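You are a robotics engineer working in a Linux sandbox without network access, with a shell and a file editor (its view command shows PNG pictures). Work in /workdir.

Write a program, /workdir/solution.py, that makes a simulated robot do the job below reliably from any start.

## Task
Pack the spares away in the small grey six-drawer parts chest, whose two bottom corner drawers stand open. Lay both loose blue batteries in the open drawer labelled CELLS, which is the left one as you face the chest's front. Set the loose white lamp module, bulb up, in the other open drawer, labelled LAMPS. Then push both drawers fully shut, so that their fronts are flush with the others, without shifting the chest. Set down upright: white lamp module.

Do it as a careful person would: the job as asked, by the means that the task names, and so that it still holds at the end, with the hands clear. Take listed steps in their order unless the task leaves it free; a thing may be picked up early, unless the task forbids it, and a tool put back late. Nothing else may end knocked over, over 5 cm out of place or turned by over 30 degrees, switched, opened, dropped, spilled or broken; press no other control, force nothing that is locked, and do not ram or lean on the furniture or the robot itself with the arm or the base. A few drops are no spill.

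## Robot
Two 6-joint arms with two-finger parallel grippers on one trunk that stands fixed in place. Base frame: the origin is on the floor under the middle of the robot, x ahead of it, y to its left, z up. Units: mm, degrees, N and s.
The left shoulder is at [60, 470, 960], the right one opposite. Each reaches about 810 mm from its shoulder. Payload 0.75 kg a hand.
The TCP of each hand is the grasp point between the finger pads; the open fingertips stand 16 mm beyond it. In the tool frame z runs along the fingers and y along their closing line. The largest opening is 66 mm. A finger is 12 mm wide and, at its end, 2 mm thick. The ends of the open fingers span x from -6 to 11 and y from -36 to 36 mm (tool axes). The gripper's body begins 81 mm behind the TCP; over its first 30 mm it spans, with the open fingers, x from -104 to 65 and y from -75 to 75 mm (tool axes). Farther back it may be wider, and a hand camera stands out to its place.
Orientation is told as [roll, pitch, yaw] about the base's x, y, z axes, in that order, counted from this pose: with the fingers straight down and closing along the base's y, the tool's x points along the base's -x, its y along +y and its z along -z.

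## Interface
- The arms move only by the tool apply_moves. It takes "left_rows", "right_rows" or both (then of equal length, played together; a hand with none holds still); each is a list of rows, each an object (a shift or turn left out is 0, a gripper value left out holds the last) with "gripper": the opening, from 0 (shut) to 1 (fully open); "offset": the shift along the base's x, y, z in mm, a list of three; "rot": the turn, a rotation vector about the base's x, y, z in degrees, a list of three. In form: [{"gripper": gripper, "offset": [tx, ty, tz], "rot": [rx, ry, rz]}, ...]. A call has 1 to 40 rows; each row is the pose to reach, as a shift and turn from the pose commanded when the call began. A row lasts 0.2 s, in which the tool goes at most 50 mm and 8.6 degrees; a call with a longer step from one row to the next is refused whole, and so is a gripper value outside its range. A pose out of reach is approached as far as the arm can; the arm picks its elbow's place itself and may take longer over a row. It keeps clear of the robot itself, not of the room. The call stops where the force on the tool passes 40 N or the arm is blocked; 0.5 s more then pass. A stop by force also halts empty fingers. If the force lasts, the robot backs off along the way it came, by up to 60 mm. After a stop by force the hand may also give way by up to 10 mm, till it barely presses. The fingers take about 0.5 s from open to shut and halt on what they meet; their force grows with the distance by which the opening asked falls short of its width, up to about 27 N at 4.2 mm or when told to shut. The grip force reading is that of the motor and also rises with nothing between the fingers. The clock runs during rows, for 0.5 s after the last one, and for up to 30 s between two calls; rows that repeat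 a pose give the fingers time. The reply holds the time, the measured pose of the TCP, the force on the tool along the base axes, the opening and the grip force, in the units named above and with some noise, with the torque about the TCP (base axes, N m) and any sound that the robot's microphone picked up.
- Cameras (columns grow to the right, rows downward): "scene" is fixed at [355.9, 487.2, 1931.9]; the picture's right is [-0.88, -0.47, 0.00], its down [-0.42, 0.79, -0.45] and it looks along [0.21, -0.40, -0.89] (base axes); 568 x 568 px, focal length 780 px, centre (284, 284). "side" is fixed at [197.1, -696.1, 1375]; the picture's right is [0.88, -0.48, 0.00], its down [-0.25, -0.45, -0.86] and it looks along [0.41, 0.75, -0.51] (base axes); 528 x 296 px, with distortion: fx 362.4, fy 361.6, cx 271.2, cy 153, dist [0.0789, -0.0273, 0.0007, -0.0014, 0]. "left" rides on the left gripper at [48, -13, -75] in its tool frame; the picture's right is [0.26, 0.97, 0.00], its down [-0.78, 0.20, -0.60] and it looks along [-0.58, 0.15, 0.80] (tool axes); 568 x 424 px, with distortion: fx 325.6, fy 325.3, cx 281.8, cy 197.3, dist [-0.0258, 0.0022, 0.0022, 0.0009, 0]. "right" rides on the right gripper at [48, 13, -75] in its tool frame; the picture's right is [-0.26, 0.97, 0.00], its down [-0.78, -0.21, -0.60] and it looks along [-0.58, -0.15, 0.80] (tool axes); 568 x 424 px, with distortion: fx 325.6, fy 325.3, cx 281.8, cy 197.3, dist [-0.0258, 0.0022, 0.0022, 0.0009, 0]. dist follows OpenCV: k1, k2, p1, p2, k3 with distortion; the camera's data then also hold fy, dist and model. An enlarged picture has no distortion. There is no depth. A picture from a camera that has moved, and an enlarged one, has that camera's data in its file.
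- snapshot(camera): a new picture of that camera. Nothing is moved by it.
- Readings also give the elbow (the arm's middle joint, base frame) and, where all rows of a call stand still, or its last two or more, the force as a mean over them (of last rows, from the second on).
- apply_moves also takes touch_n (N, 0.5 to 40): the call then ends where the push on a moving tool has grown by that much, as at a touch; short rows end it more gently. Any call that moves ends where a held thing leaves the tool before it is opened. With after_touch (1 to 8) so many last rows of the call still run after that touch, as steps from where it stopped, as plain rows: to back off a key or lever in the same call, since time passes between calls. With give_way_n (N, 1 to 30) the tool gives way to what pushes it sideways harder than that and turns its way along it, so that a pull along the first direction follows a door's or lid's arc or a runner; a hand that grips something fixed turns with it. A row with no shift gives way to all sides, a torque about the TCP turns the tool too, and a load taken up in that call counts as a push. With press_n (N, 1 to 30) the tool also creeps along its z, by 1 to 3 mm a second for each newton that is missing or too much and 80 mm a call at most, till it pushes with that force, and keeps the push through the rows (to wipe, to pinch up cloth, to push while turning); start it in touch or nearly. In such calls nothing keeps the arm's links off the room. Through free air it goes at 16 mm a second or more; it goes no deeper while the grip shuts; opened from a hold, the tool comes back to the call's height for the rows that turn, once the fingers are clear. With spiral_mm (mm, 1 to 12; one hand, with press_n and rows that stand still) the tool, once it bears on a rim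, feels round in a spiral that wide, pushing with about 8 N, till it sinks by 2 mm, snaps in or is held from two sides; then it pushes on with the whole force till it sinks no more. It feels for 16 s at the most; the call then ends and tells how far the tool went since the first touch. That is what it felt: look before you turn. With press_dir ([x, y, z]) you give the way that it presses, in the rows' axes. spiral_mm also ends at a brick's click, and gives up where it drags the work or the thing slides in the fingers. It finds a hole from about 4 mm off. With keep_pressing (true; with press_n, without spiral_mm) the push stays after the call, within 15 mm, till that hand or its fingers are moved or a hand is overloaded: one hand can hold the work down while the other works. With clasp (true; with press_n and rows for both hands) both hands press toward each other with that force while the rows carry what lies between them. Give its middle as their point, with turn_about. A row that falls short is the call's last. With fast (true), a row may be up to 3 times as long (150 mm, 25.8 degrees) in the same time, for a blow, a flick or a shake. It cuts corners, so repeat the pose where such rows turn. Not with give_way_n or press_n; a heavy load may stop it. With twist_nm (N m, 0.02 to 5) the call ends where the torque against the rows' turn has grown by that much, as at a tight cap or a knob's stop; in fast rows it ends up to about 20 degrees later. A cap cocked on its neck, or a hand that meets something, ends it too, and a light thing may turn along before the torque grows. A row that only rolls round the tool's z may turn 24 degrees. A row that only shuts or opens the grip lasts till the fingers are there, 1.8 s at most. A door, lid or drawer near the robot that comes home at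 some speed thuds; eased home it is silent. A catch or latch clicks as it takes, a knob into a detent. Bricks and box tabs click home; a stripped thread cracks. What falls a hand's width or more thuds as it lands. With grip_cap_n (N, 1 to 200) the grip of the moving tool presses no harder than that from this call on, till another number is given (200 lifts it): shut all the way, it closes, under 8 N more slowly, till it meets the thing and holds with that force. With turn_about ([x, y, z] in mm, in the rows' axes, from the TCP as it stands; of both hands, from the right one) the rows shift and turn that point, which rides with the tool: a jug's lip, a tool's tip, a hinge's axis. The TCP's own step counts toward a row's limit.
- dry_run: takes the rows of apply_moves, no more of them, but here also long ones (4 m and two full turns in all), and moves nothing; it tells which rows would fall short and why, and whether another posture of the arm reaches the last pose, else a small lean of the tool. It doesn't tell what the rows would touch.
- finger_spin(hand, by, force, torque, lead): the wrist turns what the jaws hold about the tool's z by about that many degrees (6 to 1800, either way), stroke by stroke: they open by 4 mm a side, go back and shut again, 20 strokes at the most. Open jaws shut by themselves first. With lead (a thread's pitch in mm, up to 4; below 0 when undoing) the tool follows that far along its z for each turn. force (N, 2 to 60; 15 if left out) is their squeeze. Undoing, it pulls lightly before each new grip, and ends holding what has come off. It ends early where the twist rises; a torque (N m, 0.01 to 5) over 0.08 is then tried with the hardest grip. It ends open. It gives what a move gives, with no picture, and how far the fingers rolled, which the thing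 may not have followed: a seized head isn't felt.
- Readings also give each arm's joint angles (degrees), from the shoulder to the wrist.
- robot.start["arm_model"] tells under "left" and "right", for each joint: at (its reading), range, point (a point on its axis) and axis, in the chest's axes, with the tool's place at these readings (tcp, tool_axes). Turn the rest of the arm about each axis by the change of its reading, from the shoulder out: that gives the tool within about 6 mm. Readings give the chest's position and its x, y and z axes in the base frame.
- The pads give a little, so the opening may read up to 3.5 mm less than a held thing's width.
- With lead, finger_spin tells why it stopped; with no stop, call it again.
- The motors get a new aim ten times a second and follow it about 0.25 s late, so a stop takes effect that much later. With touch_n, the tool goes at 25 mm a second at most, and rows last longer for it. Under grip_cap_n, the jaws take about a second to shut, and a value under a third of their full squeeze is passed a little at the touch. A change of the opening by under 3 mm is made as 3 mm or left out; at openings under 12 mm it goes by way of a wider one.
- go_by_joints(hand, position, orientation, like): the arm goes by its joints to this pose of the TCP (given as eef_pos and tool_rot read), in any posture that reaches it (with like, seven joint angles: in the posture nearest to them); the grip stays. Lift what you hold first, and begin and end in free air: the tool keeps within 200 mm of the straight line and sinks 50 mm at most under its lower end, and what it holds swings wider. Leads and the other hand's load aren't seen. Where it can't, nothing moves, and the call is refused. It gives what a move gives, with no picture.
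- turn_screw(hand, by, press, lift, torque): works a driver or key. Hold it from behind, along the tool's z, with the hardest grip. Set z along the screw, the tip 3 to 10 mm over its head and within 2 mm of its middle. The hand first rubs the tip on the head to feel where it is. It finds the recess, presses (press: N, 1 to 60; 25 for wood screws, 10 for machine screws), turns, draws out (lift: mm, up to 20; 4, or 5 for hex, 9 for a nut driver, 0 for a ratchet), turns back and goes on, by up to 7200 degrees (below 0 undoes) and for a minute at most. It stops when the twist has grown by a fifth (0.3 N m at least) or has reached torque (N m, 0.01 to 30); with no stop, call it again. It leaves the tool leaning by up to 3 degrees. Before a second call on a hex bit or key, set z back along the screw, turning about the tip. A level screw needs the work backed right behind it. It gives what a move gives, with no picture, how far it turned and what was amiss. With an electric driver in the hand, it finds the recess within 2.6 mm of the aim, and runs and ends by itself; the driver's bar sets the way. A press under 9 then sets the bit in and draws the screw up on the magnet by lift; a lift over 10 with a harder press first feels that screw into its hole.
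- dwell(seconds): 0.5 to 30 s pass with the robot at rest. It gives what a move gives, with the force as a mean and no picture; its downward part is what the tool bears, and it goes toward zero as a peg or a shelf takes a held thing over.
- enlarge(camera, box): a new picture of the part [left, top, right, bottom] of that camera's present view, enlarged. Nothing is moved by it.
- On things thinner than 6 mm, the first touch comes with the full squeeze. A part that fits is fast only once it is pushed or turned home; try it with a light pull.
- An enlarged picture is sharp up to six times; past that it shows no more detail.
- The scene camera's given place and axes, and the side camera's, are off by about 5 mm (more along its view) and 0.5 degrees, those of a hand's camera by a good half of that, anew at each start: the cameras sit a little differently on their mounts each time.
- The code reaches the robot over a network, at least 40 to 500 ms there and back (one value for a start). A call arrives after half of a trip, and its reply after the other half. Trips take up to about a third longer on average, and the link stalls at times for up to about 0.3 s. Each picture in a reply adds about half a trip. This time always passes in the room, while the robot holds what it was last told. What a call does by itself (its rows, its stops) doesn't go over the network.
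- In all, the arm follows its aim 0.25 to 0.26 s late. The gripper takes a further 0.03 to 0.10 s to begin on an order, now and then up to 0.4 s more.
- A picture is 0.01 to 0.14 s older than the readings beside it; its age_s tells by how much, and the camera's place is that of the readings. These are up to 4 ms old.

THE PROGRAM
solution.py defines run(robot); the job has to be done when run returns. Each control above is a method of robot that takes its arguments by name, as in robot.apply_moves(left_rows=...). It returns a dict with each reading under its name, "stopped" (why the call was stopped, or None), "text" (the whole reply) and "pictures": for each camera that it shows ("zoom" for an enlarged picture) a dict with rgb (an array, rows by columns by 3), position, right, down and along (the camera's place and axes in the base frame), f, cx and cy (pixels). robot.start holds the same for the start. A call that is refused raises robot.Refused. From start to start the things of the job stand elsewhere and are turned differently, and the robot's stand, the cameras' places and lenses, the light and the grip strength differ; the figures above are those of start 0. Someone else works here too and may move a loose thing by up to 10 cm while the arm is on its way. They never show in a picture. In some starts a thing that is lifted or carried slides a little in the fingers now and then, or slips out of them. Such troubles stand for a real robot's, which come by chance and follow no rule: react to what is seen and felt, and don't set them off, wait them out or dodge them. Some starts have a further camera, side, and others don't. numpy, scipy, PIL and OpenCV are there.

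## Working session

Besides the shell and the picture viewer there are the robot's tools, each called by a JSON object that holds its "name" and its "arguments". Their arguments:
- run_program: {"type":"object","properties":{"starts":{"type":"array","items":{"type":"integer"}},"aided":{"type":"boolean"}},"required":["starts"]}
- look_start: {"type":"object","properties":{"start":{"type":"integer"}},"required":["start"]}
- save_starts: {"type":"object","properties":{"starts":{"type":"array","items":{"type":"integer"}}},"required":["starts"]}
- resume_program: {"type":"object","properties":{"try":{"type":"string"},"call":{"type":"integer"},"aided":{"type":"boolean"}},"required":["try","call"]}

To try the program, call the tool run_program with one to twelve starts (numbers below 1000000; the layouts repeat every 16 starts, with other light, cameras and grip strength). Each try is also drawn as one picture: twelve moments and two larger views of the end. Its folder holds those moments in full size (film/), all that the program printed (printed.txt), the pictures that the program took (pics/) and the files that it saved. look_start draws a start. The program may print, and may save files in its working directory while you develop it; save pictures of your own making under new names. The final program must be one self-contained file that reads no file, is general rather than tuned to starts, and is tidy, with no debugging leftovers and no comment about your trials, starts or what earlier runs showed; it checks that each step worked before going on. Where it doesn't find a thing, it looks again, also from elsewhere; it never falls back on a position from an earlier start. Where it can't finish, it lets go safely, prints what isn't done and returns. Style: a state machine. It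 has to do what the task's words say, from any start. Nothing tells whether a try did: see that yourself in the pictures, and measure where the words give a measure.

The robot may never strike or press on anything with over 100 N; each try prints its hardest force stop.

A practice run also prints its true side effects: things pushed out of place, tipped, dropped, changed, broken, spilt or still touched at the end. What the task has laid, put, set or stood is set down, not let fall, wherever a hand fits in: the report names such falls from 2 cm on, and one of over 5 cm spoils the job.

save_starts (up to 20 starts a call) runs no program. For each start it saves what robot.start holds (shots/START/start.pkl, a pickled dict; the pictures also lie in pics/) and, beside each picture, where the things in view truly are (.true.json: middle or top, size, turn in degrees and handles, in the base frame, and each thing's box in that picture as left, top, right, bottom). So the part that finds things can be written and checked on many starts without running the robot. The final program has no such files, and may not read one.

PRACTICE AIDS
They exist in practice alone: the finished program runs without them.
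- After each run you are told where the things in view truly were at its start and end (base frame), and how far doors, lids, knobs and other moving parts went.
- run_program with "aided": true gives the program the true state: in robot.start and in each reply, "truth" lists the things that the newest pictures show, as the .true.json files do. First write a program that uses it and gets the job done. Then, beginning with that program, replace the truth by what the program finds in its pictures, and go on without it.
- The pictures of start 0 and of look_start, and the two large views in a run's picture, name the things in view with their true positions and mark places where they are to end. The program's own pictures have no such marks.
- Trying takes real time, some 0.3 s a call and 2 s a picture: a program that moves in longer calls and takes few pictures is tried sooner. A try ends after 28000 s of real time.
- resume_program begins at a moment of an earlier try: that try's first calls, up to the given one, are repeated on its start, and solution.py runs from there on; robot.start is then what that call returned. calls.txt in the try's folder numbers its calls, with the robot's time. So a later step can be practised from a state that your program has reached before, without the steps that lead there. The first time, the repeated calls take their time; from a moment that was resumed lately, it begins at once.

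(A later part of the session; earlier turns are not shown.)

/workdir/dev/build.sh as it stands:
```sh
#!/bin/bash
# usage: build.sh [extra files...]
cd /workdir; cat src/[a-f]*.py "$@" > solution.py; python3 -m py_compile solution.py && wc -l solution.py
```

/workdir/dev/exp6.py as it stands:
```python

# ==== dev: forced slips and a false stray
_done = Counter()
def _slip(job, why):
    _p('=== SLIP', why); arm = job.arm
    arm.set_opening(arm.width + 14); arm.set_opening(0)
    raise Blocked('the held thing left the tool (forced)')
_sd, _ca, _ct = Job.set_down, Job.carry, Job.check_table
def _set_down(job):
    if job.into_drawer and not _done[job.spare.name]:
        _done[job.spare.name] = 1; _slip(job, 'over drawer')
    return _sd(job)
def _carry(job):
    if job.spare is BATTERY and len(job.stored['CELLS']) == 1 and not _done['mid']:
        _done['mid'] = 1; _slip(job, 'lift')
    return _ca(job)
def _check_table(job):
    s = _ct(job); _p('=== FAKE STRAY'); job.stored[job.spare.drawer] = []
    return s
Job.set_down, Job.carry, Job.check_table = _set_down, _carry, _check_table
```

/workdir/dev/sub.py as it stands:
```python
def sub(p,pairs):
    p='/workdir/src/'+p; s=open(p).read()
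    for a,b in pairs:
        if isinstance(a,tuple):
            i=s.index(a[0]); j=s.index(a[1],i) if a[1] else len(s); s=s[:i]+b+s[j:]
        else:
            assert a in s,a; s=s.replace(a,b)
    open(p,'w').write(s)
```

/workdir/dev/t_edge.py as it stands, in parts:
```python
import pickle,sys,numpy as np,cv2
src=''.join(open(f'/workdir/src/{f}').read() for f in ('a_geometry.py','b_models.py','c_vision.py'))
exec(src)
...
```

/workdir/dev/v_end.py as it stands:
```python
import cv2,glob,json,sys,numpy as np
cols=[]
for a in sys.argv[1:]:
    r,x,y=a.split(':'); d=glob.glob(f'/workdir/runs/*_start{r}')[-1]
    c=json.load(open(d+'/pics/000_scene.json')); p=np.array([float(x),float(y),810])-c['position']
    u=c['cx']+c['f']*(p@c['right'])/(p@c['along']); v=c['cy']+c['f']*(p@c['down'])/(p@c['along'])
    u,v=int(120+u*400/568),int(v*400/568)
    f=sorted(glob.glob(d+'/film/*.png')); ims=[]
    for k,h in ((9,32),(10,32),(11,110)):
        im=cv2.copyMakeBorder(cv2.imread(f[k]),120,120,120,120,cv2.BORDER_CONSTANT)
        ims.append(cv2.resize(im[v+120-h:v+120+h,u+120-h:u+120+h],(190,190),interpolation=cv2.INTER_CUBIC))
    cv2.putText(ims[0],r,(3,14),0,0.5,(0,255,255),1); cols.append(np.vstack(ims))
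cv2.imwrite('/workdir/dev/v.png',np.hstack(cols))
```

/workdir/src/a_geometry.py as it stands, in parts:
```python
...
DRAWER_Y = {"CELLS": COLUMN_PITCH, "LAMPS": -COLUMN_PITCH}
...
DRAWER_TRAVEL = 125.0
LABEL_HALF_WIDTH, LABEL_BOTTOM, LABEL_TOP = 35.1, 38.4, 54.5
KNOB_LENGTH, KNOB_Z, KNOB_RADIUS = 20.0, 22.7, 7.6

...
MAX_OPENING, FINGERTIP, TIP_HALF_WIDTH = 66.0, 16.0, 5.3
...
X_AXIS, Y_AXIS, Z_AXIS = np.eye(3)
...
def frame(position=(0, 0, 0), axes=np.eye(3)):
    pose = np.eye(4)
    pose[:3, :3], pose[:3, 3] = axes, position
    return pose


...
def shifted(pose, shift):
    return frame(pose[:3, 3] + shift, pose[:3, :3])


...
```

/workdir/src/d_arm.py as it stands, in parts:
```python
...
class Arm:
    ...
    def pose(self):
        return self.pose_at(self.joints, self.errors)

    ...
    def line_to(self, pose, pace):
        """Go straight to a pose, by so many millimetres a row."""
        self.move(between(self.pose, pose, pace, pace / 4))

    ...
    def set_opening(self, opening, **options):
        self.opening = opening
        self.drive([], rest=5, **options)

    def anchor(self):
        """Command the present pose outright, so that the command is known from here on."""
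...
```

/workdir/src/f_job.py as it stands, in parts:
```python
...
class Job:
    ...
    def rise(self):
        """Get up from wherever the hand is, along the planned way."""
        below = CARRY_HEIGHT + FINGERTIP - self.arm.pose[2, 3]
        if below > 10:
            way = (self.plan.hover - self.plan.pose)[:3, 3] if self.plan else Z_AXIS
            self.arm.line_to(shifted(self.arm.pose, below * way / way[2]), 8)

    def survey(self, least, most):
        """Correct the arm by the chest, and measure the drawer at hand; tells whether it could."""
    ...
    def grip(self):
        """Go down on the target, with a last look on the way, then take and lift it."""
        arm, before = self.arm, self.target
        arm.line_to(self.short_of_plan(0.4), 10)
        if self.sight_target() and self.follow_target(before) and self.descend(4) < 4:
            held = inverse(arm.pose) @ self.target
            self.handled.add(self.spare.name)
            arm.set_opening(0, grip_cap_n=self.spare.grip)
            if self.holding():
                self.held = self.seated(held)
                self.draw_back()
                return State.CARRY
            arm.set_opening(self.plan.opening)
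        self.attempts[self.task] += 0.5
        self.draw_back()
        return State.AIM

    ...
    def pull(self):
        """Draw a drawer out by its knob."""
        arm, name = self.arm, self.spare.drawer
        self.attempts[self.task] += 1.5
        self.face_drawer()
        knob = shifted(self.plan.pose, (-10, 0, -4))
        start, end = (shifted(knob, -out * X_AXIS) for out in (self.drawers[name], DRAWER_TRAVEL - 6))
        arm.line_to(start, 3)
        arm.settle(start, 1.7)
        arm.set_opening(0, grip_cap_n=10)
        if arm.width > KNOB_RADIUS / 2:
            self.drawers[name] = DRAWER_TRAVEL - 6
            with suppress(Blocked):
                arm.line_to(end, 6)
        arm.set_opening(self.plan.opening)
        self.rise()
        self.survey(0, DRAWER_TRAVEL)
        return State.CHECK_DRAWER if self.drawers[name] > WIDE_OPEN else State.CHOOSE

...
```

```bash
cd /workdir/dev; python3 - <<'E'
from sub import sub
sub('a_geometry.py',[("KNOB_LENGTH, KNOB_Z, KNOB_RADIUS = 20.0, 22.7, 7.6","KNOB_LENGTH, KNOB_Z, KNOB_RADIUS, KNOB_HEAD_X = 20.0, 22.7, 7.6, -18.5")])
sub('f_job.py',[("""        knob = shifted(self.plan.pose, (-10, 0, -4))
        start, end = (shifted(knob, -out * X_AXIS) for out in (self.drawers[name], DRAWER_TRAVEL - 6))
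        arm.line_to(start, 3)
""","""        axes = self.plan.pose[:3, :3]
        knob = frame((KNOB_HEAD_X, DRAWER_Y[name], KNOB_Z) - FINGERTIP / 2 * axes[:, 2], axes)
        start, end = (shifted(knob, -out * X_AXIS) for out in (self.drawers[name], DRAWER_TRAVEL - 6))
        arm.set_opening(4 * KNOB_RADIUS)
        arm.line_to(start, 3)
"""),
("""        arm.set_opening(self.plan.opening)
        self.rise()
        self.survey(0, DRAWER_TRAVEL)
""","""        arm.set_opening(4 * KNOB_RADIUS)
        self.rise()
        arm.anchor()
        self.survey(0, DRAWER_TRAVEL)
""")])
E
cd ..; dev/build.sh dev/rec.py dev/exp6.py
```

```text
1910 solution.py
```

{"name": "run_program", "arguments": {"starts": [9,15,3], "aided": true}}

```text
start 9: the program ran to its end; ended at 529 s after 229 calls; force stops 0; side effects: none; picture: runs/022_start9/film.png
truly, at the start (base frame, mm): battery middle [618.0, 274.0, 807.0], turned -37.0 degrees; inside of the cells drawer top [600.0, 58.0, 808.0], turned -90.0 degrees; battery middle [552.0, 204.0, 807.0], turned 54.0 degrees; lamp module middle [574.0, -321.0, 816.0], turned -173.0 degrees; inside of the lamps drawer top [600.0, -158.0, 808.0], turned -90.0 degrees; cells drawer middle [615.0, 58.0, 821.0], slid to 120.0 (shut 0.0, open 125.0); lamps drawer middle [615.0, -158.0, 821.0], slid to 120.0 (shut 0.0, open 125.0); leds drawer middle [735.0, -158.0, 883.0], slid to 0.0 (shut 0.0, open 125.0); fuses drawer middle [735.0, -50.0, 883.0], slid to 0.0 (shut 0.0, open 125.0); parts chest middle [740.0, -50.0, 864.0], turned -90.0 degrees; resistors drawer middle [735.0, -50.0, 821.0], slid to 0.0 (shut 0.0, open 125.0); links drawer middle [735.0, 58.0, 883.0], slid to 0.0 (shut 0.0, open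 125.0)
truly, at the end (base frame, mm): battery middle [729.0, 61.0, 815.0], turned 3.0 degrees; inside of the cells drawer top [720.0, 58.0, 808.0], turned -90.0 degrees; battery middle [713.0, 37.0, 815.0], turned -5.0 degrees; lamp module middle [723.0, -147.0, 824.0], turned -137.0 degrees; cells drawer middle [735.0, 58.0, 821.0], slid to -0.0 (shut 0.0, open 125.0); lamps drawer middle [735.0, -158.0, 821.0], slid to 0.0 (shut 0.0, open 125.0)
truly, parts that move: cells drawer slides from 0 (shut) to 125 (open) mm: 120 at the start, -0 to 120 on the way, -0 at the end; lamps drawer slides from 0 (shut) to 125 (open) mm: 120 at the start, -0 to 120 on the way, 0 at the end; leds drawer slides from 0 (shut) to 125 (open) mm: 0 at the start, 0 to 0 on the way, 0 at the end; fuses drawer slides from 0 (shut) to 125 (open) mm: 0 at the start, 0 to 0 on the way, 0 at the end; resistors drawer slides from 0 (shut) to 125 (open) mm: 0 at the start, 0 to 0 on the way, 0 at the end; links drawer slides from 0 (shut) to 125 (open) mm: 0 at the start, 0 to 0 on the way, 0 at the end; main switch slides from 0 (shut) to 6 (open) mm: 0 at the start, 0 to 0 on the way, 0 at the end
SET_DOWN was interrupted: the held thing left the tool (forced)
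CARRY was interrupted: the held thing left the tool (forced)
SET_DOWN was interrupted: the held thing left the tool (forced)
The spares are packed and both drawers shut.

start 15: the program ran to its end; ended at 399 s after 204 calls; force stops 0; side effects: none; picture: runs/022_start15/film.png
truly, at the start (base frame, mm): battery middle [596.0, 136.0, 807.0], turned 73.0 degrees; inside of the cells drawer top [600.0, 58.0, 808.0], turned -90.0 degrees; battery middle [558.0, 267.0, 807.0], turned 119.0 degrees; lamp module middle [687.0, -287.0, 816.0], turned 122.0 degrees; inside of the lamps drawer top [600.0, -158.0, 808.0], turned -90.0 degrees; cells drawer middle [615.0, 58.0, 821.0], slid to 120.0 (shut 0.0, open 125.0); lamps drawer middle [615.0, -158.0, 821.0], slid to 120.0 (shut 0.0, open 125.0); leds drawer middle [735.0, -158.0, 883.0], slid to 0.0 (shut 0.0, open 125.0); fuses drawer middle [735.0, -50.0, 883.0], slid to 0.0 (shut 0.0, open 125.0); parts chest middle [740.0, -50.0, 864.0], turned -90.0 degrees; resistors drawer middle [735.0, -50.0, 821.0], slid to 0.0 (shut 0.0, open 125.0); links drawer middle [735.0, 58.0, 883.0], slid to 0.0 (shut 0.0, open 125.0)
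truly, at the end (base frame, mm): battery middle [701.0, 55.0, 815.0], turned 171.0 degrees; inside of the cells drawer top [721.0, 58.0, 808.0], turned -90.0 degrees; battery middle [739.0, 34.0, 815.0], turned 171.0 degrees; lamp module middle [709.0, -157.0, 824.0], turned 135.0 degrees; cells drawer middle [735.0, 58.0, 821.0], slid to -0.0 (shut 0.0, open 125.0); lamps drawer middle [735.0, -158.0, 821.0], slid to 0.0 (shut 0.0, open 125.0)
truly, parts that move: cells drawer slides from 0 (shut) to 125 (open) mm: 120 at the start, -0 to 120.2 on the way, -0 at the end; lamps drawer slides from 0 (shut) to 125 (open) mm: 120 at the start, -0 to 120.1 on the way, 0 at the end; leds drawer slides from 0 (shut) to 125 (open) mm: 0 at the start, 0 to 0 on the way, 0 at the end; fuses drawer slides from 0 (shut) to 125 (open) mm: 0 at the start, 0 to 0 on the way, 0 at the end; resistors drawer slides from 0 (shut) to 125 (open) mm: 0 at the start, 0 to 0 on the way, 0 at the end; links drawer slides from 0 (shut) to 125 (open) mm: 0 at the start, 0 to 0 on the way, 0 at the end; main switch slides from 0 (shut) to 6 (open) mm: 0 at the start, 0 to 0 on the way, 0 at the end
SET_DOWN was interrupted: the held thing left the tool (forced)
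CARRY was interrupted: the held thing left the tool (forced)
SET_DOWN was interrupted: the held thing left the tool (forced)
The spares are packed and both drawers shut.

start 3: the program ran to its end; ended at 461 s after 230 calls; force stops 0; side effects: none; picture: runs/022_start3/film.png
truly, at the start (base frame, mm): battery middle [500.0, 387.0, 807.0], turned 164.0 degrees; inside of the cells drawer top [550.0, 158.0, 808.0], turned -90.0 degrees; battery middle [711.0, 298.0, 807.0], turned -18.0 degrees; lamp module middle [579.0, -193.0, 816.0], turned -123.0 degrees; inside of the lamps drawer top [550.0, -58.0, 808.0], turned -90.0 degrees; cells drawer middle [565.0, 158.0, 821.0], slid to 120.0 (shut 0.0, open 125.0); lamps drawer middle [565.0, -58.0, 821.0], slid to 120.0 (shut 0.0, open 125.0); links drawer middle [685.0, 158.0, 883.0], slid to 0.0 (shut 0.0, open 125.0); fuses drawer middle [685.0, 50.0, 883.0], slid to 0.0 (shut 0.0, open 125.0); parts chest middle [690.0, 50.0, 864.0], turned -90.0 degrees; leds drawer middle [685.0, -58.0, 883.0], slid to 0.0 (shut 0.0, open 125.0); resistors drawer middle [685.0, 50.0, 821.0], slid to 0.0 (shut 0.0, open 125.0)
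truly, at the end (base frame, mm): battery middle [650.0, 140.0, 815.0], turned 175.0 degrees; inside of the cells drawer top [670.0, 158.0, 808.0], turned -90.0 degrees; battery middle [691.0, 156.0, 815.0], turned -2.0 degrees; lamp module middle [670.0, -51.0, 824.0], turned -131.0 degrees; cells drawer middle [685.0, 158.0, 821.0], slid to -0.0 (shut 0.0, open 125.0); lamps drawer middle [685.0, -58.0, 821.0], slid to 0.0 (shut 0.0, open 125.0)
truly, parts that move: cells drawer slides from 0 (shut) to 125 (open) mm: 120 at the start, -0 to 120 on the way, -0 at the end; lamps drawer slides from 0 (shut) to 125 (open) mm: 120 at the start, 0 to 120 on the way, 0 at the end; links drawer slides from 0 (shut) to 125 (open) mm: 0 at the start, 0 to 0 on the way, 0 at the end; fuses drawer slides from 0 (shut) to 125 (open) mm: 0 at the start, 0 to 0 on the way, 0 at the end; leds drawer slides from 0 (shut) to 125 (open) mm: 0 at the start, 0 to 0 on the way, 0 at the end; resistors drawer slides from 0 (shut) to 125 (open) mm: 0 at the start, 0 to 0 on the way, 0 at the end; main switch slides from 0 (shut) to 6 (open) mm: 0 at the start, 0 to 0 on the way, 0 at the end
SET_DOWN was interrupted: the held thing left the tool (forced)
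CARRY was interrupted: the held thing left the tool (forced)
SET_DOWN was interrupted: the held thing left the tool (forced)
The spares are packed and both drawers shut.
```

```bash
cd /workdir; python3 dev/chk.py 022 | grep -v forced | cut -c1-200; for s in 9 15 3; do grep -A6 '] PULL' runs/022_start$s/trace.txt | grep -E 'width|survey' | tr -d '\n' | tr -s ' '; echo; done; dev/build.sh
```

```text
022_start3 cFAGC!Rd AGCSd FAG!Rd FAGCSd cFAGC!Rd AGCSd PtPULLd PPtPULLd P. | slid 5.9 miss 1.7 cost 6 err 4.9 heldsup 0.72 F 28 shut ['T0.5', 'T0.4', 'T0.2', 'T0.4', 'T0.4', 'T0.4'] [815, 815] CALFAIL
022_start9 cFAGC!Rd AGCSd FAG!Rd FAGCSd cFAGC!Rd AGCSd PtPULLd PPtPULLd P. | slid 4.2 miss 2.1 cost 19 err 5.8 heldsup 0.74 F 31 shut ['T0.4', 'T0.3', 'T0.4', 'T-0.1', 'T-0.2', 'T-0.1'] [815, 815]   s
022_start15 cFAGC!Rd FAG!Rd FAGCSd cFAGC!Rd AGCSd PtPULLd PPtPULLd P. | slid 6.0 miss 1.7 cost 40 err 3.2 heldsup 0.79 F 33 shut ['T0.6', 'T0.7', 'T0.6', 'T0.0', 'T-0.1', 'T0.0'] [815, 815]   side
 survey True 0.3 [-0.0] width 30.1 width 15.6 width 30.6 survey True 118.8 [118.9] survey True -0.2 [-0.0] width 29.9 width 16.3 width 30.3 survey True 116.3 [116.1]
 survey True 0.7 [-0.0] width 30.4 width 15.6 width 30.4 survey True 119.3 [119.2] survey True -0.1 [-0.0] width 30.0 width 16.3 width 30.3 survey True 119.5 [119.5]
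 survey True 0.4 [0.2] width 29.9 width 16.2 width 30.2 survey True 119.4 [118.8] survey True 0.4 [-0.0] width 30.7 width 15.7 width 30.7 survey True 117.7 [117.8]
1823 solution.py
```

```bash
cd /workdir; grep -c -E 'truth|pickle|_Rec|forced' solution.py; cp solution.py dev/safe_023.py; md5sum solution.py
```

```text
0
9bc7fac6ede731a3d16f4f7d47e9e8c9  solution.py
```

{"name": "run_program", "arguments": {"starts": [70008,70009,70010,70011,70012,70013,70014,70015,70016,70017,70018,70019]}}

```text
start 70008: the program ran to its end; ended at 220 s after 113 calls; force stops 0; side effects: none; picture: runs/023_start70008/film.png
truly, at the start (base frame, mm): battery middle [597.0, 340.0, 807.0], turned 58.0 degrees; inside of the cells drawer top [550.0, 158.0, 808.0], turned -90.0 degrees; battery middle [490.0, 329.0, 807.0], turned 75.0 degrees; lamp module middle [638.0, -258.0, 816.0], turned -70.0 degrees; inside of the lamps drawer top [550.0, -58.0, 808.0], turned -90.0 degrees; cells drawer middle [565.0, 158.0, 821.0], slid to 120.0 (shut 0.0, open 125.0); lamps drawer middle [565.0, -58.0, 821.0], slid to 120.0 (shut 0.0, open 125.0); leds drawer middle [685.0, -58.0, 883.0], slid to 0.0 (shut 0.0, open 125.0); fuses drawer middle [685.0, 50.0, 883.0], slid to 0.0 (shut 0.0, open 125.0); links drawer middle [685.0, 158.0, 883.0], slid to 0.0 (shut 0.0, open 125.0); parts chest middle [690.0, 50.0, 864.0], turned -90.0 degrees; resistors drawer middle [685.0, 50.0, 821.0], slid to 0.0 (shut 0.0, open 125.0)
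truly, at the end (base frame, mm): battery middle [656.0, 138.0, 815.0], turned 170.0 degrees; lamp module middle [676.0, -44.0, 824.0], turned -20.0 degrees; cells drawer middle [685.0, 158.0, 821.0], slid to -0.0 (shut 0.0, open 125.0); lamps drawer middle [685.0, -58.0, 821.0], slid to 0.0 (shut 0.0, open 125.0)
truly, parts that move: cells drawer slides from 0 (shut) to 125 (open) mm: 120 at the start, -0 to 120.1 on the way, -0 at the end; lamps drawer slides from 0 (shut) to 125 (open) mm: 120 at the start, -0 to 120 on the way, 0 at the end; leds drawer slides from 0 (shut) to 125 (open) mm: 0 at the start, 0 to 0 on the way, 0 at the end; fuses drawer slides from 0 (shut) to 125 (open) mm: 0 at the start, 0 to 0 on the way, 0 at the end; links drawer slides from 0 (shut) to 125 (open) mm: 0 at the start, 0 to 0 on the way, 0 at the end; resistors drawer slides from 0 (shut) to 125 (open) mm: 0 at the start, 0 to 0 on the way, 0 at the end
The spares are packed and both drawers shut.

start 70009: the program ran to its end; ended at 222 s after 118 calls; force stops 0; side effects: none; picture: runs/023_start70009/film.png
truly, at the start (base frame, mm): battery middle [618.0, 274.0, 807.0], turned -37.0 degrees; inside of the cells drawer top [600.0, 58.0, 808.0], turned -90.0 degrees; battery middle [552.0, 204.0, 807.0], turned 54.0 degrees; lamp module middle [574.0, -321.0, 816.0], turned -173.0 degrees; inside of the lamps drawer top [600.0, -158.0, 808.0], turned -90.0 degrees; cells drawer middle [615.0, 58.0, 821.0], slid to 120.0 (shut 0.0, open 125.0); lamps drawer middle [615.0, -158.0, 821.0], slid to 120.0 (shut 0.0, open 125.0)
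truly, at the end (base frame, mm): battery middle [729.0, 63.0, 815.0], turned 3.0 degrees; battery middle [725.0, 39.0, 815.0], turned -8.0 degrees; lamp module middle [723.0, -148.0, 824.0], turned -163.0 degrees; inside of the lamps drawer top [720.0, -158.0, 808.0], turned -90.0 degrees; cells drawer middle [735.0, 58.0, 821.0], slid to -0.0 (shut 0.0, open 125.0); lamps drawer middle [735.0, -158.0, 821.0], slid to 0.0 (shut 0.0, open 125.0)
truly, parts that move: cells drawer slides from 0 (shut) to 125 (open) mm: 120 at the start, -0 to 120 on the way, -0 at the end; lamps drawer slides from 0 (shut) to 125 (open) mm: 120 at the start, -0 to 120 on the way, 0 at the end; links drawer slides from 0 (shut) to 125 (open) mm: 0 at the start, 0 to 0 on the way, 0 at the end; fuses drawer slides from 0 (shut) to 125 (open) mm: 0 at the start, 0 to 0 on the way, 0 at the end; resistors drawer slides from 0 (shut) to 125 (open) mm: 0 at the start, 0 to 0 on the way, 0 at the end; leds drawer slides from 0 (shut) to 125 (open) mm: 0 at the start, 0 to 0 on the way, 0 at the end; main switch slides from 0 (shut) to 6 (open) mm: 0 at the start, 0 to 0 on the way, 0 at the end
The spares are packed and both drawers shut.

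start 70010: the program ran to its end; ended at 232 s after 112 calls; force stops 0; side effects: none; picture: runs/023_start70010/film.png
truly, at the start (base frame, mm): battery middle [644.0, 313.0, 807.0], turned -155.0 degrees; inside of the cells drawer top [600.0, 108.0, 808.0], turned -90.0 degrees; battery middle [705.0, 368.0, 807.0], turned 104.0 degrees; lamp module middle [629.0, -328.0, 816.0], turned 113.0 degrees; inside of the lamps drawer top [600.0, -108.0, 808.0], turned -90.0 degrees; cells drawer middle [615.0, 108.0, 821.0], slid to 120.0 (shut 0.0, open 125.0); lamps drawer middle [615.0, -108.0, 821.0], slid to 120.0 (shut 0.0, open 125.0); leds drawer middle [735.0, -108.0, 883.0], slid to 0.0 (shut 0.0, open 125.0); links drawer middle [735.0, 108.0, 883.0], slid to 0.0 (shut 0.0, open 125.0); fuses drawer middle [735.0, 0.0, 883.0], slid to 0.0 (shut 0.0, open 125.0); parts chest middle [740.0, 0.0, 864.0], turned -90.0 degrees; resistors drawer middle [735.0, 0.0, 821.0], slid to 0.0 (shut 0.0, open 125.0)
truly, at the end (base frame, mm): battery middle [724.0, 88.0, 815.0], turned 171.0 degrees; battery middle [734.0, 113.0, 815.0], turned -171.0 degrees; lamp module middle [724.0, -98.0, 824.0], turned 177.0 degrees; inside of the lamps drawer top [720.0, -108.0, 808.0], turned -90.0 degrees; cells drawer middle [735.0, 108.0, 821.0], slid to -0.0 (shut 0.0, open 125.0); lamps drawer middle [735.0, -108.0, 821.0], slid to 0.0 (shut 0.0, open 125.0)
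truly, parts that move: cells drawer slides from 0 (shut) to 125 (open) mm: 120 at the start, -0 to 120 on the way, -0 at the end; lamps drawer slides from 0 (shut) to 125 (open) mm: 120 at the start, -0 to 120 on the way, 0 at the end; leds drawer slides from 0 (shut) to 125 (open) mm: 0 at the start, 0 to 0 on the way, 0 at the end; links drawer slides from 0 (shut) to 125 (open) mm: 0 at the start, 0 to 0 on the way, 0 at the end; fuses drawer slides from 0 (shut) to 125 (open) mm: 0 at the start, 0 to 0 on the way, 0 at the end; resistors drawer slides from 0 (shut) to 125 (open) mm: 0 at the start, 0 to 0 on the way, 0 at the end
The spares are packed and both drawers shut.

start 70011: the program ran to its end; ended at 241 s after 113 calls; force stops 0; side effects: none; picture: runs/023_start70011/film.png
truly, at the start (base frame, mm): battery middle [630.0, 313.0, 807.0], turned -118.0 degrees; inside of the cells drawer top [550.0, 108.0, 808.0], turned -90.0 degrees; battery middle [575.0, 246.0, 807.0], turned -132.0 degrees; lamp module middle [561.0, -366.0, 816.0], turned 112.0 degrees; inside of the lamps drawer top [550.0, -108.0, 808.0], turned -90.0 degrees; cells drawer middle [565.0, 108.0, 821.0], slid to 120.0 (shut 0.0, open 125.0); lamps drawer middle [565.0, -108.0, 821.0], slid to 120.0 (shut 0.0, open 125.0); leds drawer middle [685.0, -108.0, 883.0], slid to 0.0 (shut 0.0, open 125.0); fuses drawer middle [685.0, 0.0, 883.0], slid to 0.0 (shut 0.0, open 125.0); parts chest middle [690.0, 0.0, 864.0], turned -90.0 degrees; resistors drawer middle [685.0, 0.0, 821.0], slid to 0.0 (shut 0.0, open 125.0); links drawer middle [685.0, 108.0, 883.0], slid to 0.0 (shut 0.0, open 125.0)
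truly, at the end (base frame, mm): battery middle [680.0, 122.0, 815.0], turned -173.0 degrees; lamp module middle [698.0, -133.0, 824.0], turned -172.0 degrees; inside of the lamps drawer top [670.0, -108.0, 808.0], turned -90.0 degrees; cells drawer middle [685.0, 108.0, 821.0], slid to -0.0 (shut 0.0, open 125.0); lamps drawer middle [685.0, -108.0, 821.0], slid to 0.0 (shut 0.0, open 125.0)
truly, parts that move: cells drawer slides from 0 (shut) to 125 (open) mm: 120 at the start, -0 to 120 on the way, -0 at the end; lamps drawer slides from 0 (shut) to 125 (open) mm: 120 at the start, -0 to 120 on the way, 0 at the end; leds drawer slides from 0 (shut) to 125 (open) mm: 0 at the start, 0 to 0 on the way, 0 at the end; fuses drawer slides from 0 (shut) to 125 (open) mm: 0 at the start, 0 to 0 on the way, 0 at the end; resistors drawer slides from 0 (shut) to 125 (open) mm: 0 at the start, 0 to 0 on the way, 0 at the end; links drawer slides from 0 (shut) to 125 (open) mm: 0 at the start, 0 to 0 on the way, 0 at the end
The spares are packed and both drawers shut.

start 70012: the program ran to its end; ended at 245 s after 123 calls; force stops 0; side effects: none; picture: runs/023_start70012/film.png
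truly, at the start (base frame, mm): battery middle [493.0, 199.0, 807.0], turned -59.0 degrees; inside of the cells drawer top [550.0, 108.0, 808.0], turned -90.0 degrees; battery middle [624.0, 293.0, 807.0], turned -5.0 degrees; lamp module middle [576.0, -365.0, 816.0], turned 18.0 degrees; inside of the lamps drawer top [550.0, -108.0, 808.0], turned -90.0 degrees; cells drawer middle [565.0, 108.0, 821.0], slid to 120.0 (shut 0.0, open 125.0); lamps drawer middle [565.0, -108.0, 821.0], slid to 120.0 (shut 0.0, open 125.0); leds drawer middle [685.0, -108.0, 883.0], slid to 0.0 (shut 0.0, open 125.0); links drawer middle [685.0, 108.0, 883.0], slid to 0.0 (shut 0.0, open 125.0); fuses drawer middle [685.0, 0.0, 883.0], slid to 0.0 (shut 0.0, open 125.0); parts chest middle [690.0, 0.0, 864.0], turned -90.0 degrees; resistors drawer middle [685.0, 0.0, 821.0], slid to 0.0 (shut 0.0, open 125.0)
truly, at the end (base frame, mm): battery middle [672.0, 125.0, 815.0], turned 8.0 degrees; battery middle [678.0, 92.0, 815.0], turned -11.0 degrees; lamp module middle [667.0, -107.0, 824.0], turned 31.0 degrees; inside of the lamps drawer top [670.0, -108.0, 808.0], turned -90.0 degrees; cells drawer middle [685.0, 108.0, 821.0], slid to -0.0 (shut 0.0, open 125.0); lamps drawer middle [685.0, -108.0, 821.0], slid to 0.0 (shut 0.0, open 125.0)
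truly, parts that move: cells drawer slides from 0 (shut) to 125 (open) mm: 120 at the start, -0 to 120.3 on the way, -0 at the end; lamps drawer slides from 0 (shut) to 125 (open) mm: 120 at the start, -0 to 120 on the way, 0 at the end; leds drawer slides from 0 (shut) to 125 (open) mm: 0 at the start, 0 to 0 on the way, 0 at the end; links drawer slides from 0 (shut) to 125 (open) mm: 0 at the start, 0 to 0 on the way, 0 at the end; fuses drawer slides from 0 (shut) to 125 (open) mm: 0 at the start, 0 to 0 on the way, 0 at the end; resistors drawer slides from 0 (shut) to 125 (open) mm: 0 at the start, 0 to 0 on the way, 0 at the end
The spares are packed and both drawers shut.

start 70013: the program ran to its end; ended at 258 s after 123 calls; force stops 0; side effects: none; picture: runs/023_start70013/film.png
truly, at the start (base frame, mm): battery middle [541.0, 398.0, 807.0], turned -46.0 degrees; inside of the cells drawer top [550.0, 158.0, 808.0], turned -90.0 degrees; battery middle [571.0, 301.0, 807.0], turned 48.0 degrees; lamp module middle [526.0, -145.0, 816.0], turned -54.0 degrees; inside of the lamps drawer top [550.0, -58.0, 808.0], turned -90.0 degrees; cells drawer middle [565.0, 158.0, 821.0], slid to 120.0 (shut 0.0, open 125.0); lamps drawer middle [565.0, -58.0, 821.0], slid to 120.0 (shut 0.0, open 125.0); links drawer middle [685.0, 158.0, 883.0], slid to 0.0 (shut 0.0, open 125.0); leds drawer middle [685.0, -58.0, 883.0], slid to 0.0 (shut 0.0, open 125.0); fuses drawer middle [685.0, 50.0, 883.0], slid to 0.0 (shut 0.0, open 125.0)
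truly, at the end (base frame, mm): battery middle [683.0, 165.0, 815.0], turned 8.0 degrees; lamp module middle [677.0, -49.0, 824.0], turned -135.0 degrees; inside of the lamps drawer top [670.0, -58.0, 808.0], turned -90.0 degrees; cells drawer middle [685.0, 158.0, 821.0], slid to -0.0 (shut 0.0, open 125.0); lamps drawer middle [685.0, -58.0, 821.0], slid to 0.0 (shut 0.0, open 125.0)
truly, parts that move: cells drawer slides from 0 (shut) to 125 (open) mm: 120 at the start, -0 to 120 on the way, -0 at the end; lamps drawer slides from 0 (shut) to 125 (open) mm: 120 at the start, -0 to 120 on the way, 0 at the end; links drawer slides from 0 (shut) to 125 (open) mm: 0 at the start, 0 to 0 on the way, 0 at the end; leds drawer slides from 0 (shut) to 125 (open) mm: 0 at the start, 0 to 0 on the way, 0 at the end; fuses drawer slides from 0 (shut) to 125 (open) mm: 0 at the start, 0 to 0 on the way, 0 at the end; resistors drawer slides from 0 (shut) to 125 (open) mm: 0 at the start, 0 to 0 on the way, 0 at the end
The spares are packed and both drawers shut.

start 70014: the program ran to its end; ended at 226 s after 113 calls; force stops 0; side effects: none; picture: runs/023_start70014/film.png
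truly, at the start (base frame, mm): battery middle [585.0, 224.0, 807.0], turned -96.0 degrees; inside of the cells drawer top [550.0, 108.0, 808.0], turned -90.0 degrees; battery middle [731.0, 234.0, 807.0], turned 4.0 degrees; lamp module middle [502.0, -322.0, 816.0], turned 142.0 degrees; inside of the lamps drawer top [550.0, -108.0, 808.0], turned -90.0 degrees; cells drawer middle [565.0, 108.0, 821.0], slid to 120.0 (shut 0.0, open 125.0); lamps drawer middle [565.0, -108.0, 821.0], slid to 120.0 (shut 0.0, open 125.0); leds drawer middle [685.0, -108.0, 883.0], slid to 0.0 (shut 0.0, open 125.0); fuses drawer middle [685.0, 0.0, 883.0], slid to 0.0 (shut 0.0, open 125.0); parts chest middle [690.0, 0.0, 864.0], turned -90.0 degrees; resistors drawer middle [685.0, 0.0, 821.0], slid to 0.0 (shut 0.0, open 125.0); links drawer middle [685.0, 108.0, 883.0], slid to 0.0 (shut 0.0, open 125.0)
truly, at the end (base frame, mm): battery middle [670.0, 88.0, 815.0], turned -11.0 degrees; lamp module middle [671.0, -99.0, 824.0], turned -164.0 degrees; inside of the lamps drawer top [670.0, -108.0, 808.0], turned -90.0 degrees; cells drawer middle [685.0, 108.0, 821.0], slid to -0.0 (shut 0.0, open 125.0); lamps drawer middle [685.0, -108.0, 821.0], slid to 0.0 (shut 0.0, open 125.0)
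truly, parts that move: cells drawer slides from 0 (shut) to 125 (open) mm: 120 at the start, -0 to 120.1 on the way, -0 at the end; lamps drawer slides from 0 (shut) to 125 (open) mm: 120 at the start, -0 to 120 on the way, 0 at the end; leds drawer slides from 0 (shut) to 125 (open) mm: 0 at the start, 0 to 0 on the way, 0 at the end; fuses drawer slides from 0 (shut) to 125 (open) mm: 0 at the start, 0 to 0 on the way, 0 at the end; resistors drawer slides from 0 (shut) to 125 (open) mm: 0 at the start, 0 to 0 on the way, 0 at the end; links drawer slides from 0 (shut) to 125 (open) mm: 0 at the start, 0 to 0 on the way, 0 at the end
The spares are packed and both drawers shut.

start 70015: the program ran to its end; ended at 227 s after 117 calls; force stops 0; side effects: none; picture: runs/023_start70015/film.png
truly, at the start (base frame, mm): battery middle [596.0, 136.0, 807.0], turned 73.0 degrees; inside of the cells drawer top [600.0, 58.0, 808.0], turned -90.0 degrees; battery middle [558.0, 267.0, 807.0], turned 119.0 degrees; lamp module middle [687.0, -287.0, 816.0], turned 122.0 degrees; inside of the lamps drawer top [600.0, -158.0, 808.0], turned -90.0 degrees; cells drawer middle [615.0, 58.0, 821.0], slid to 120.0 (shut 0.0, open 125.0); lamps drawer middle [615.0, -158.0, 821.0], slid to 120.0 (shut 0.0, open 125.0); leds drawer middle [735.0, -158.0, 883.0], slid to 0.0 (shut 0.0, open 125.0); fuses drawer middle [735.0, -50.0, 883.0], slid to 0.0 (shut 0.0, open 125.0)
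truly, at the end (base frame, mm): battery middle [732.0, 62.0, 815.0], turned -175.0 degrees; lamp module middle [723.0, -150.0, 824.0], turned 135.0 degrees; inside of the lamps drawer top [720.0, -158.0, 808.0], turned -90.0 degrees; cells drawer middle [735.0, 58.0, 821.0], slid to -0.0 (shut 0.0, open 125.0); lamps drawer middle [735.0, -158.0, 821.0], slid to 0.0 (shut 0.0, open 125.0)
truly, parts that move: cells drawer slides from 0 (shut) to 125 (open) mm: 120 at the start, -0 to 120 on the way, -0 at the end; lamps drawer slides from 0 (shut) to 125 (open) mm: 120 at the start, -0 to 120 on the way, 0 at the end; leds drawer slides from 0 (shut) to 125 (open) mm: 0 at the start, 0 to 0 on the way, 0 at the end; fuses drawer slides from 0 (shut) to 125 (open) mm: 0 at the start, 0 to 0 on the way, 0 at the end; links drawer slides from 0 (shut) to 125 (open) mm: 0 at the start, 0 to 0 on the way, 0 at the end; resistors drawer slides from 0 (shut) to 125 (open) mm: 0 at the start, 0 to 0 on the way, 0 at the end
The spares are packed and both drawers shut.

start 70016: the program ran to its end; ended at 304 s after 136 calls; force stops 0; side effects: none; picture: runs/023_start70016/film.png
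truly, at the start (base frame, mm): battery middle [694.0, 248.0, 807.0], turned 6.0 degrees; inside of the cells drawer top [600.0, 108.0, 808.0], turned -90.0 degrees; battery middle [741.0, 300.0, 807.0], turned 65.0 degrees; lamp module middle [595.0, -324.0, 816.0], turned -154.0 degrees; inside of the lamps drawer top [600.0, -108.0, 808.0], turned -90.0 degrees; cells drawer middle [615.0, 108.0, 821.0], slid to 120.0 (shut 0.0, open 125.0); lamps drawer middle [615.0, -108.0, 821.0], slid to 120.0 (shut 0.0, open 125.0); leds drawer middle [735.0, -108.0, 883.0], slid to 0.0 (shut 0.0, open 125.0); fuses drawer middle [735.0, 0.0, 883.0], slid to 0.0 (shut 0.0, open 125.0); parts chest middle [740.0, 0.0, 864.0], turned -90.0 degrees; resistors drawer middle [735.0, 0.0, 821.0], slid to 0.0 (shut 0.0, open 125.0)
truly, at the end (base frame, mm): battery middle [732.0, 87.0, 815.0], turned -14.0 degrees; battery middle [725.0, 115.0, 815.0], turned -168.0 degrees; lamp module middle [727.0, -97.0, 824.0], turned -160.0 degrees; inside of the lamps drawer top [720.0, -108.0, 808.0], turned -90.0 degrees; cells drawer middle [735.0, 108.0, 821.0], slid to -0.0 (shut 0.0, open 125.0); lamps drawer middle [735.0, -108.0, 821.0], slid to 0.0 (shut 0.0, open 125.0)
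truly, parts that move: cells drawer slides from 0 (shut) to 125 (open) mm: 120 at the start, -0 to 120 on the way, -0 at the end; lamps drawer slides from 0 (shut) to 125 (open) mm: 120 at the start, -0 to 120 on the way, 0 at the end; leds drawer slides from 0 (shut) to 125 (open) mm: 0 at the start, 0 to 0 on the way, 0 at the end; fuses drawer slides from 0 (shut) to 125 (open) mm: 0 at the start, 0 to 0 on the way, 0 at the end; resistors drawer slides from 0 (shut) to 125 (open) mm: 0 at the start, 0 to 0 on the way, 0 at the end; links drawer slides from 0 (shut) to 125 (open) mm: 0 at the start, 0 to 0 on the way, 0 at the end
The spares are packed and both drawers shut.

start 70017: the program ran to its end; ended at 241 s after 117 calls; force stops 0; side effects: none; picture: runs/023_start70017/film.png
truly, at the start (base frame, mm): battery middle [614.0, 238.0, 807.0], turned 176.0 degrees; inside of the cells drawer top [550.0, 108.0, 808.0], turned -90.0 degrees; battery middle [518.0, 288.0, 807.0], turned 151.0 degrees; lamp module middle [551.0, -214.0, 816.0], turned -178.0 degrees; inside of the lamps drawer top [550.0, -108.0, 808.0], turned -90.0 degrees; cells drawer middle [565.0, 108.0, 821.0], slid to 120.0 (shut 0.0, open 125.0); lamps drawer middle [565.0, -108.0, 821.0], slid to 120.0 (shut 0.0, open 125.0); leds drawer middle [685.0, -108.0, 883.0], slid to 0.0 (shut 0.0, open 125.0); fuses drawer middle [685.0, 0.0, 883.0], slid to 0.0 (shut 0.0, open 125.0); parts chest middle [690.0, 0.0, 864.0], turned -90.0 degrees; resistors drawer middle [685.0, 0.0, 821.0], slid to 0.0 (shut 0.0, open 125.0); links drawer middle [685.0, 108.0, 883.0], slid to 0.0 (shut 0.0, open 125.0)
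truly, at the end (base frame, mm): battery middle [688.0, 116.0, 815.0], turned -173.0 degrees; lamp module middle [668.0, -107.0, 824.0], turned -159.0 degrees; inside of the lamps drawer top [670.0, -108.0, 808.0], turned -90.0 degrees; cells drawer middle [685.0, 108.0, 821.0], slid to -0.0 (shut 0.0, open 125.0); lamps drawer middle [685.0, -108.0, 821.0], slid to 0.0 (shut 0.0, open 125.0)
truly, parts that move: cells drawer slides from 0 (shut) to 125 (open) mm: 120 at the start, -0 to 120 on the way, -0 at the end; lamps drawer slides from 0 (shut) to 125 (open) mm: 120 at the start, -0 to 120 on the way, 0 at the end; leds drawer slides from 0 (shut) to 125 (open) mm: 0 at the start, 0 to 0 on the way, 0 at the end; fuses drawer slides from 0 (shut) to 125 (open) mm: 0 at the start, 0 to 0 on the way, 0 at the end; resistors drawer slides from 0 (shut) to 125 (open) mm: 0 at the start, 0 to 0 on the way, 0 at the end; links drawer slides from 0 (shut) to 125 (open) mm: 0 at the start, 0 to 0 on the way, 0 at the end; main switch slides from 0 (shut) to 6 (open) mm: 0 at the start, 0 to 0 on the way, 0 at the end
The spares are packed and both drawers shut.

start 70018: the program ran to its end; ended at 220 s after 113 calls; force stops 0; side effects: none; picture: runs/023_start70018/film.png
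truly, at the start (base frame, mm): battery middle [565.0, 195.0, 807.0], turned -97.0 degrees; inside of the cells drawer top [550.0, 108.0, 808.0], turned -90.0 degrees; battery middle [573.0, 379.0, 807.0], turned 163.0 degrees; lamp module middle [560.0, -363.0, 816.0], turned -46.0 degrees; inside of the lamps drawer top [550.0, -108.0, 808.0], turned -90.0 degrees; cells drawer middle [565.0, 108.0, 821.0], slid to 120.0 (shut 0.0, open 125.0); lamps drawer middle [565.0, -108.0, 821.0], slid to 120.0 (shut 0.0, open 125.0); leds drawer middle [685.0, -108.0, 883.0], slid to 0.0 (shut 0.0, open 125.0); fuses drawer middle [685.0, 0.0, 883.0], slid to 0.0 (shut 0.0, open 125.0); parts chest middle [690.0, 0.0, 864.0], turned -90.0 degrees; resistors drawer middle [685.0, 0.0, 821.0], slid to 0.0 (shut 0.0, open 125.0); links drawer middle [685.0, 108.0, 883.0], slid to 0.0 (shut 0.0, open 125.0)
truly, at the end (base frame, mm): battery middle [660.0, 88.0, 815.0], turned 171.0 degrees; lamp module middle [674.0, -99.0, 824.0], turned 10.0 degrees; inside of the lamps drawer top [670.0, -108.0, 808.0], turned -90.0 degrees; cells drawer middle [685.0, 108.0, 821.0], slid to -0.0 (shut 0.0, open 125.0); lamps drawer middle [685.0, -108.0, 821.0], slid to 0.0 (shut 0.0, open 125.0)
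truly, parts that move: cells drawer slides from 0 (shut) to 125 (open) mm: 120 at the start, -0 to 120 on the way, -0 at the end; lamps drawer slides from 0 (shut) to 125 (open) mm: 120 at the start, -0 to 120 on the way, 0 at the end; leds drawer slides from 0 (shut) to 125 (open) mm: 0 at the start, 0 to 0 on the way, 0 at the end; fuses drawer slides from 0 (shut) to 125 (open) mm: 0 at the start, 0 to 0 on the way, 0 at the end; resistors drawer slides from 0 (shut) to 125 (open) mm: 0 at the start, 0 to 0 on the way, 0 at the end; links drawer slides from 0 (shut) to 125 (open) mm: 0 at the start, 0 to 0 on the way, 0 at the end; main switch slides from 0 (shut) to 6 (open) mm: 0 at the start, 0 to 0 on the way, 0 at the end
The spares are packed and both drawers shut.

start 70019: the program ran to its end; ended at 217 s after 114 calls; force stops 0; side effects: none; picture: runs/023_start70019/film.png
truly, at the start (base frame, mm): battery middle [500.0, 387.0, 807.0], turned 164.0 degrees; inside of the cells drawer top [550.0, 158.0, 808.0], turned -90.0 degrees; battery middle [711.0, 298.0, 807.0], turned -18.0 degrees; lamp module middle [579.0, -193.0, 816.0], turned -123.0 degrees; inside of the lamps drawer top [550.0, -58.0, 808.0], turned -90.0 degrees; cells drawer middle [565.0, 158.0, 821.0], slid to 120.0 (shut 0.0, open 125.0); lamps drawer middle [565.0, -58.0, 821.0], slid to 120.0 (shut 0.0, open 125.0); leds drawer middle [685.0, -58.0, 883.0], slid to 0.0 (shut 0.0, open 125.0); fuses drawer middle [685.0, 50.0, 883.0], slid to 0.0 (shut 0.0, open 125.0); parts chest middle [690.0, 50.0, 864.0], turned -90.0 degrees; resistors drawer middle [685.0, 50.0, 821.0], slid to 0.0 (shut 0.0, open 125.0); links drawer middle [685.0, 158.0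, 883.0], slid to 0.0 (shut 0.0, open 125.0)
truly, at the end (base frame, mm): battery middle [663.0, 143.0, 815.0], turned 171.0 degrees; battery middle [672.0, 177.0, 815.0], turned 15.0 degrees; lamp module middle [676.0, -47.0, 824.0], turned -148.0 degrees; inside of the lamps drawer top [670.0, -58.0, 808.0], turned -90.0 degrees; cells drawer middle [685.0, 158.0, 821.0], slid to -0.0 (shut 0.0, open 125.0); lamps drawer middle [685.0, -58.0, 821.0], slid to 0.0 (shut 0.0, open 125.0)
truly, parts that move: cells drawer slides from 0 (shut) to 125 (open) mm: 120 at the start, -0 to 120 on the way, -0 at the end; lamps drawer slides from 0 (shut) to 125 (open) mm: 120 at the start, -0 to 120 on the way, 0 at the end; leds drawer slides from 0 (shut) to 125 (open) mm: 0 at the start, 0 to 0 on the way, 0 at the end; fuses drawer slides from 0 (shut) to 125 (open) mm: 0 at the start, 0 to 0 on the way, 0 at the end; resistors drawer slides from 0 (shut) to 125 (open) mm: 0 at the start, 0 to 0 on the way, 0 at the end; links drawer slides from 0 (shut) to 125 (open) mm: 0 at the start, 0 to 0 on the way, 0 at the end
The spares are packed and both drawers shut.
```

```bash
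cd /workdir && cmp solution.py dev/safe_023.py && md5sum solution.py && python3 dev/v_end.py 70008:550:158 70011:550:108 70013:550:158 70014:550:108 70015:600:58 70017:550:108 70018:550:108; ls -la dev/v.png
```

```text
9bc7fac6ede731a3d16f4f7d47e9e8c9  solution.py
-rw-r--r-- 1 agent agent 967027 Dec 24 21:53 dev/v.png
```

View /workdir/dev/v.png

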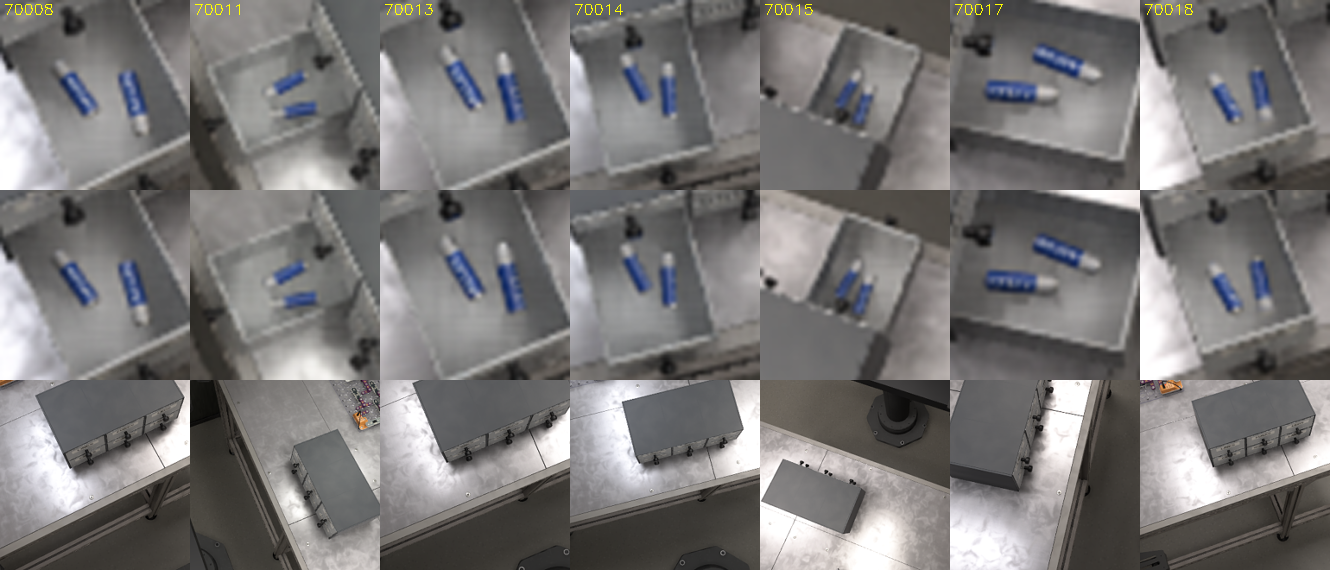

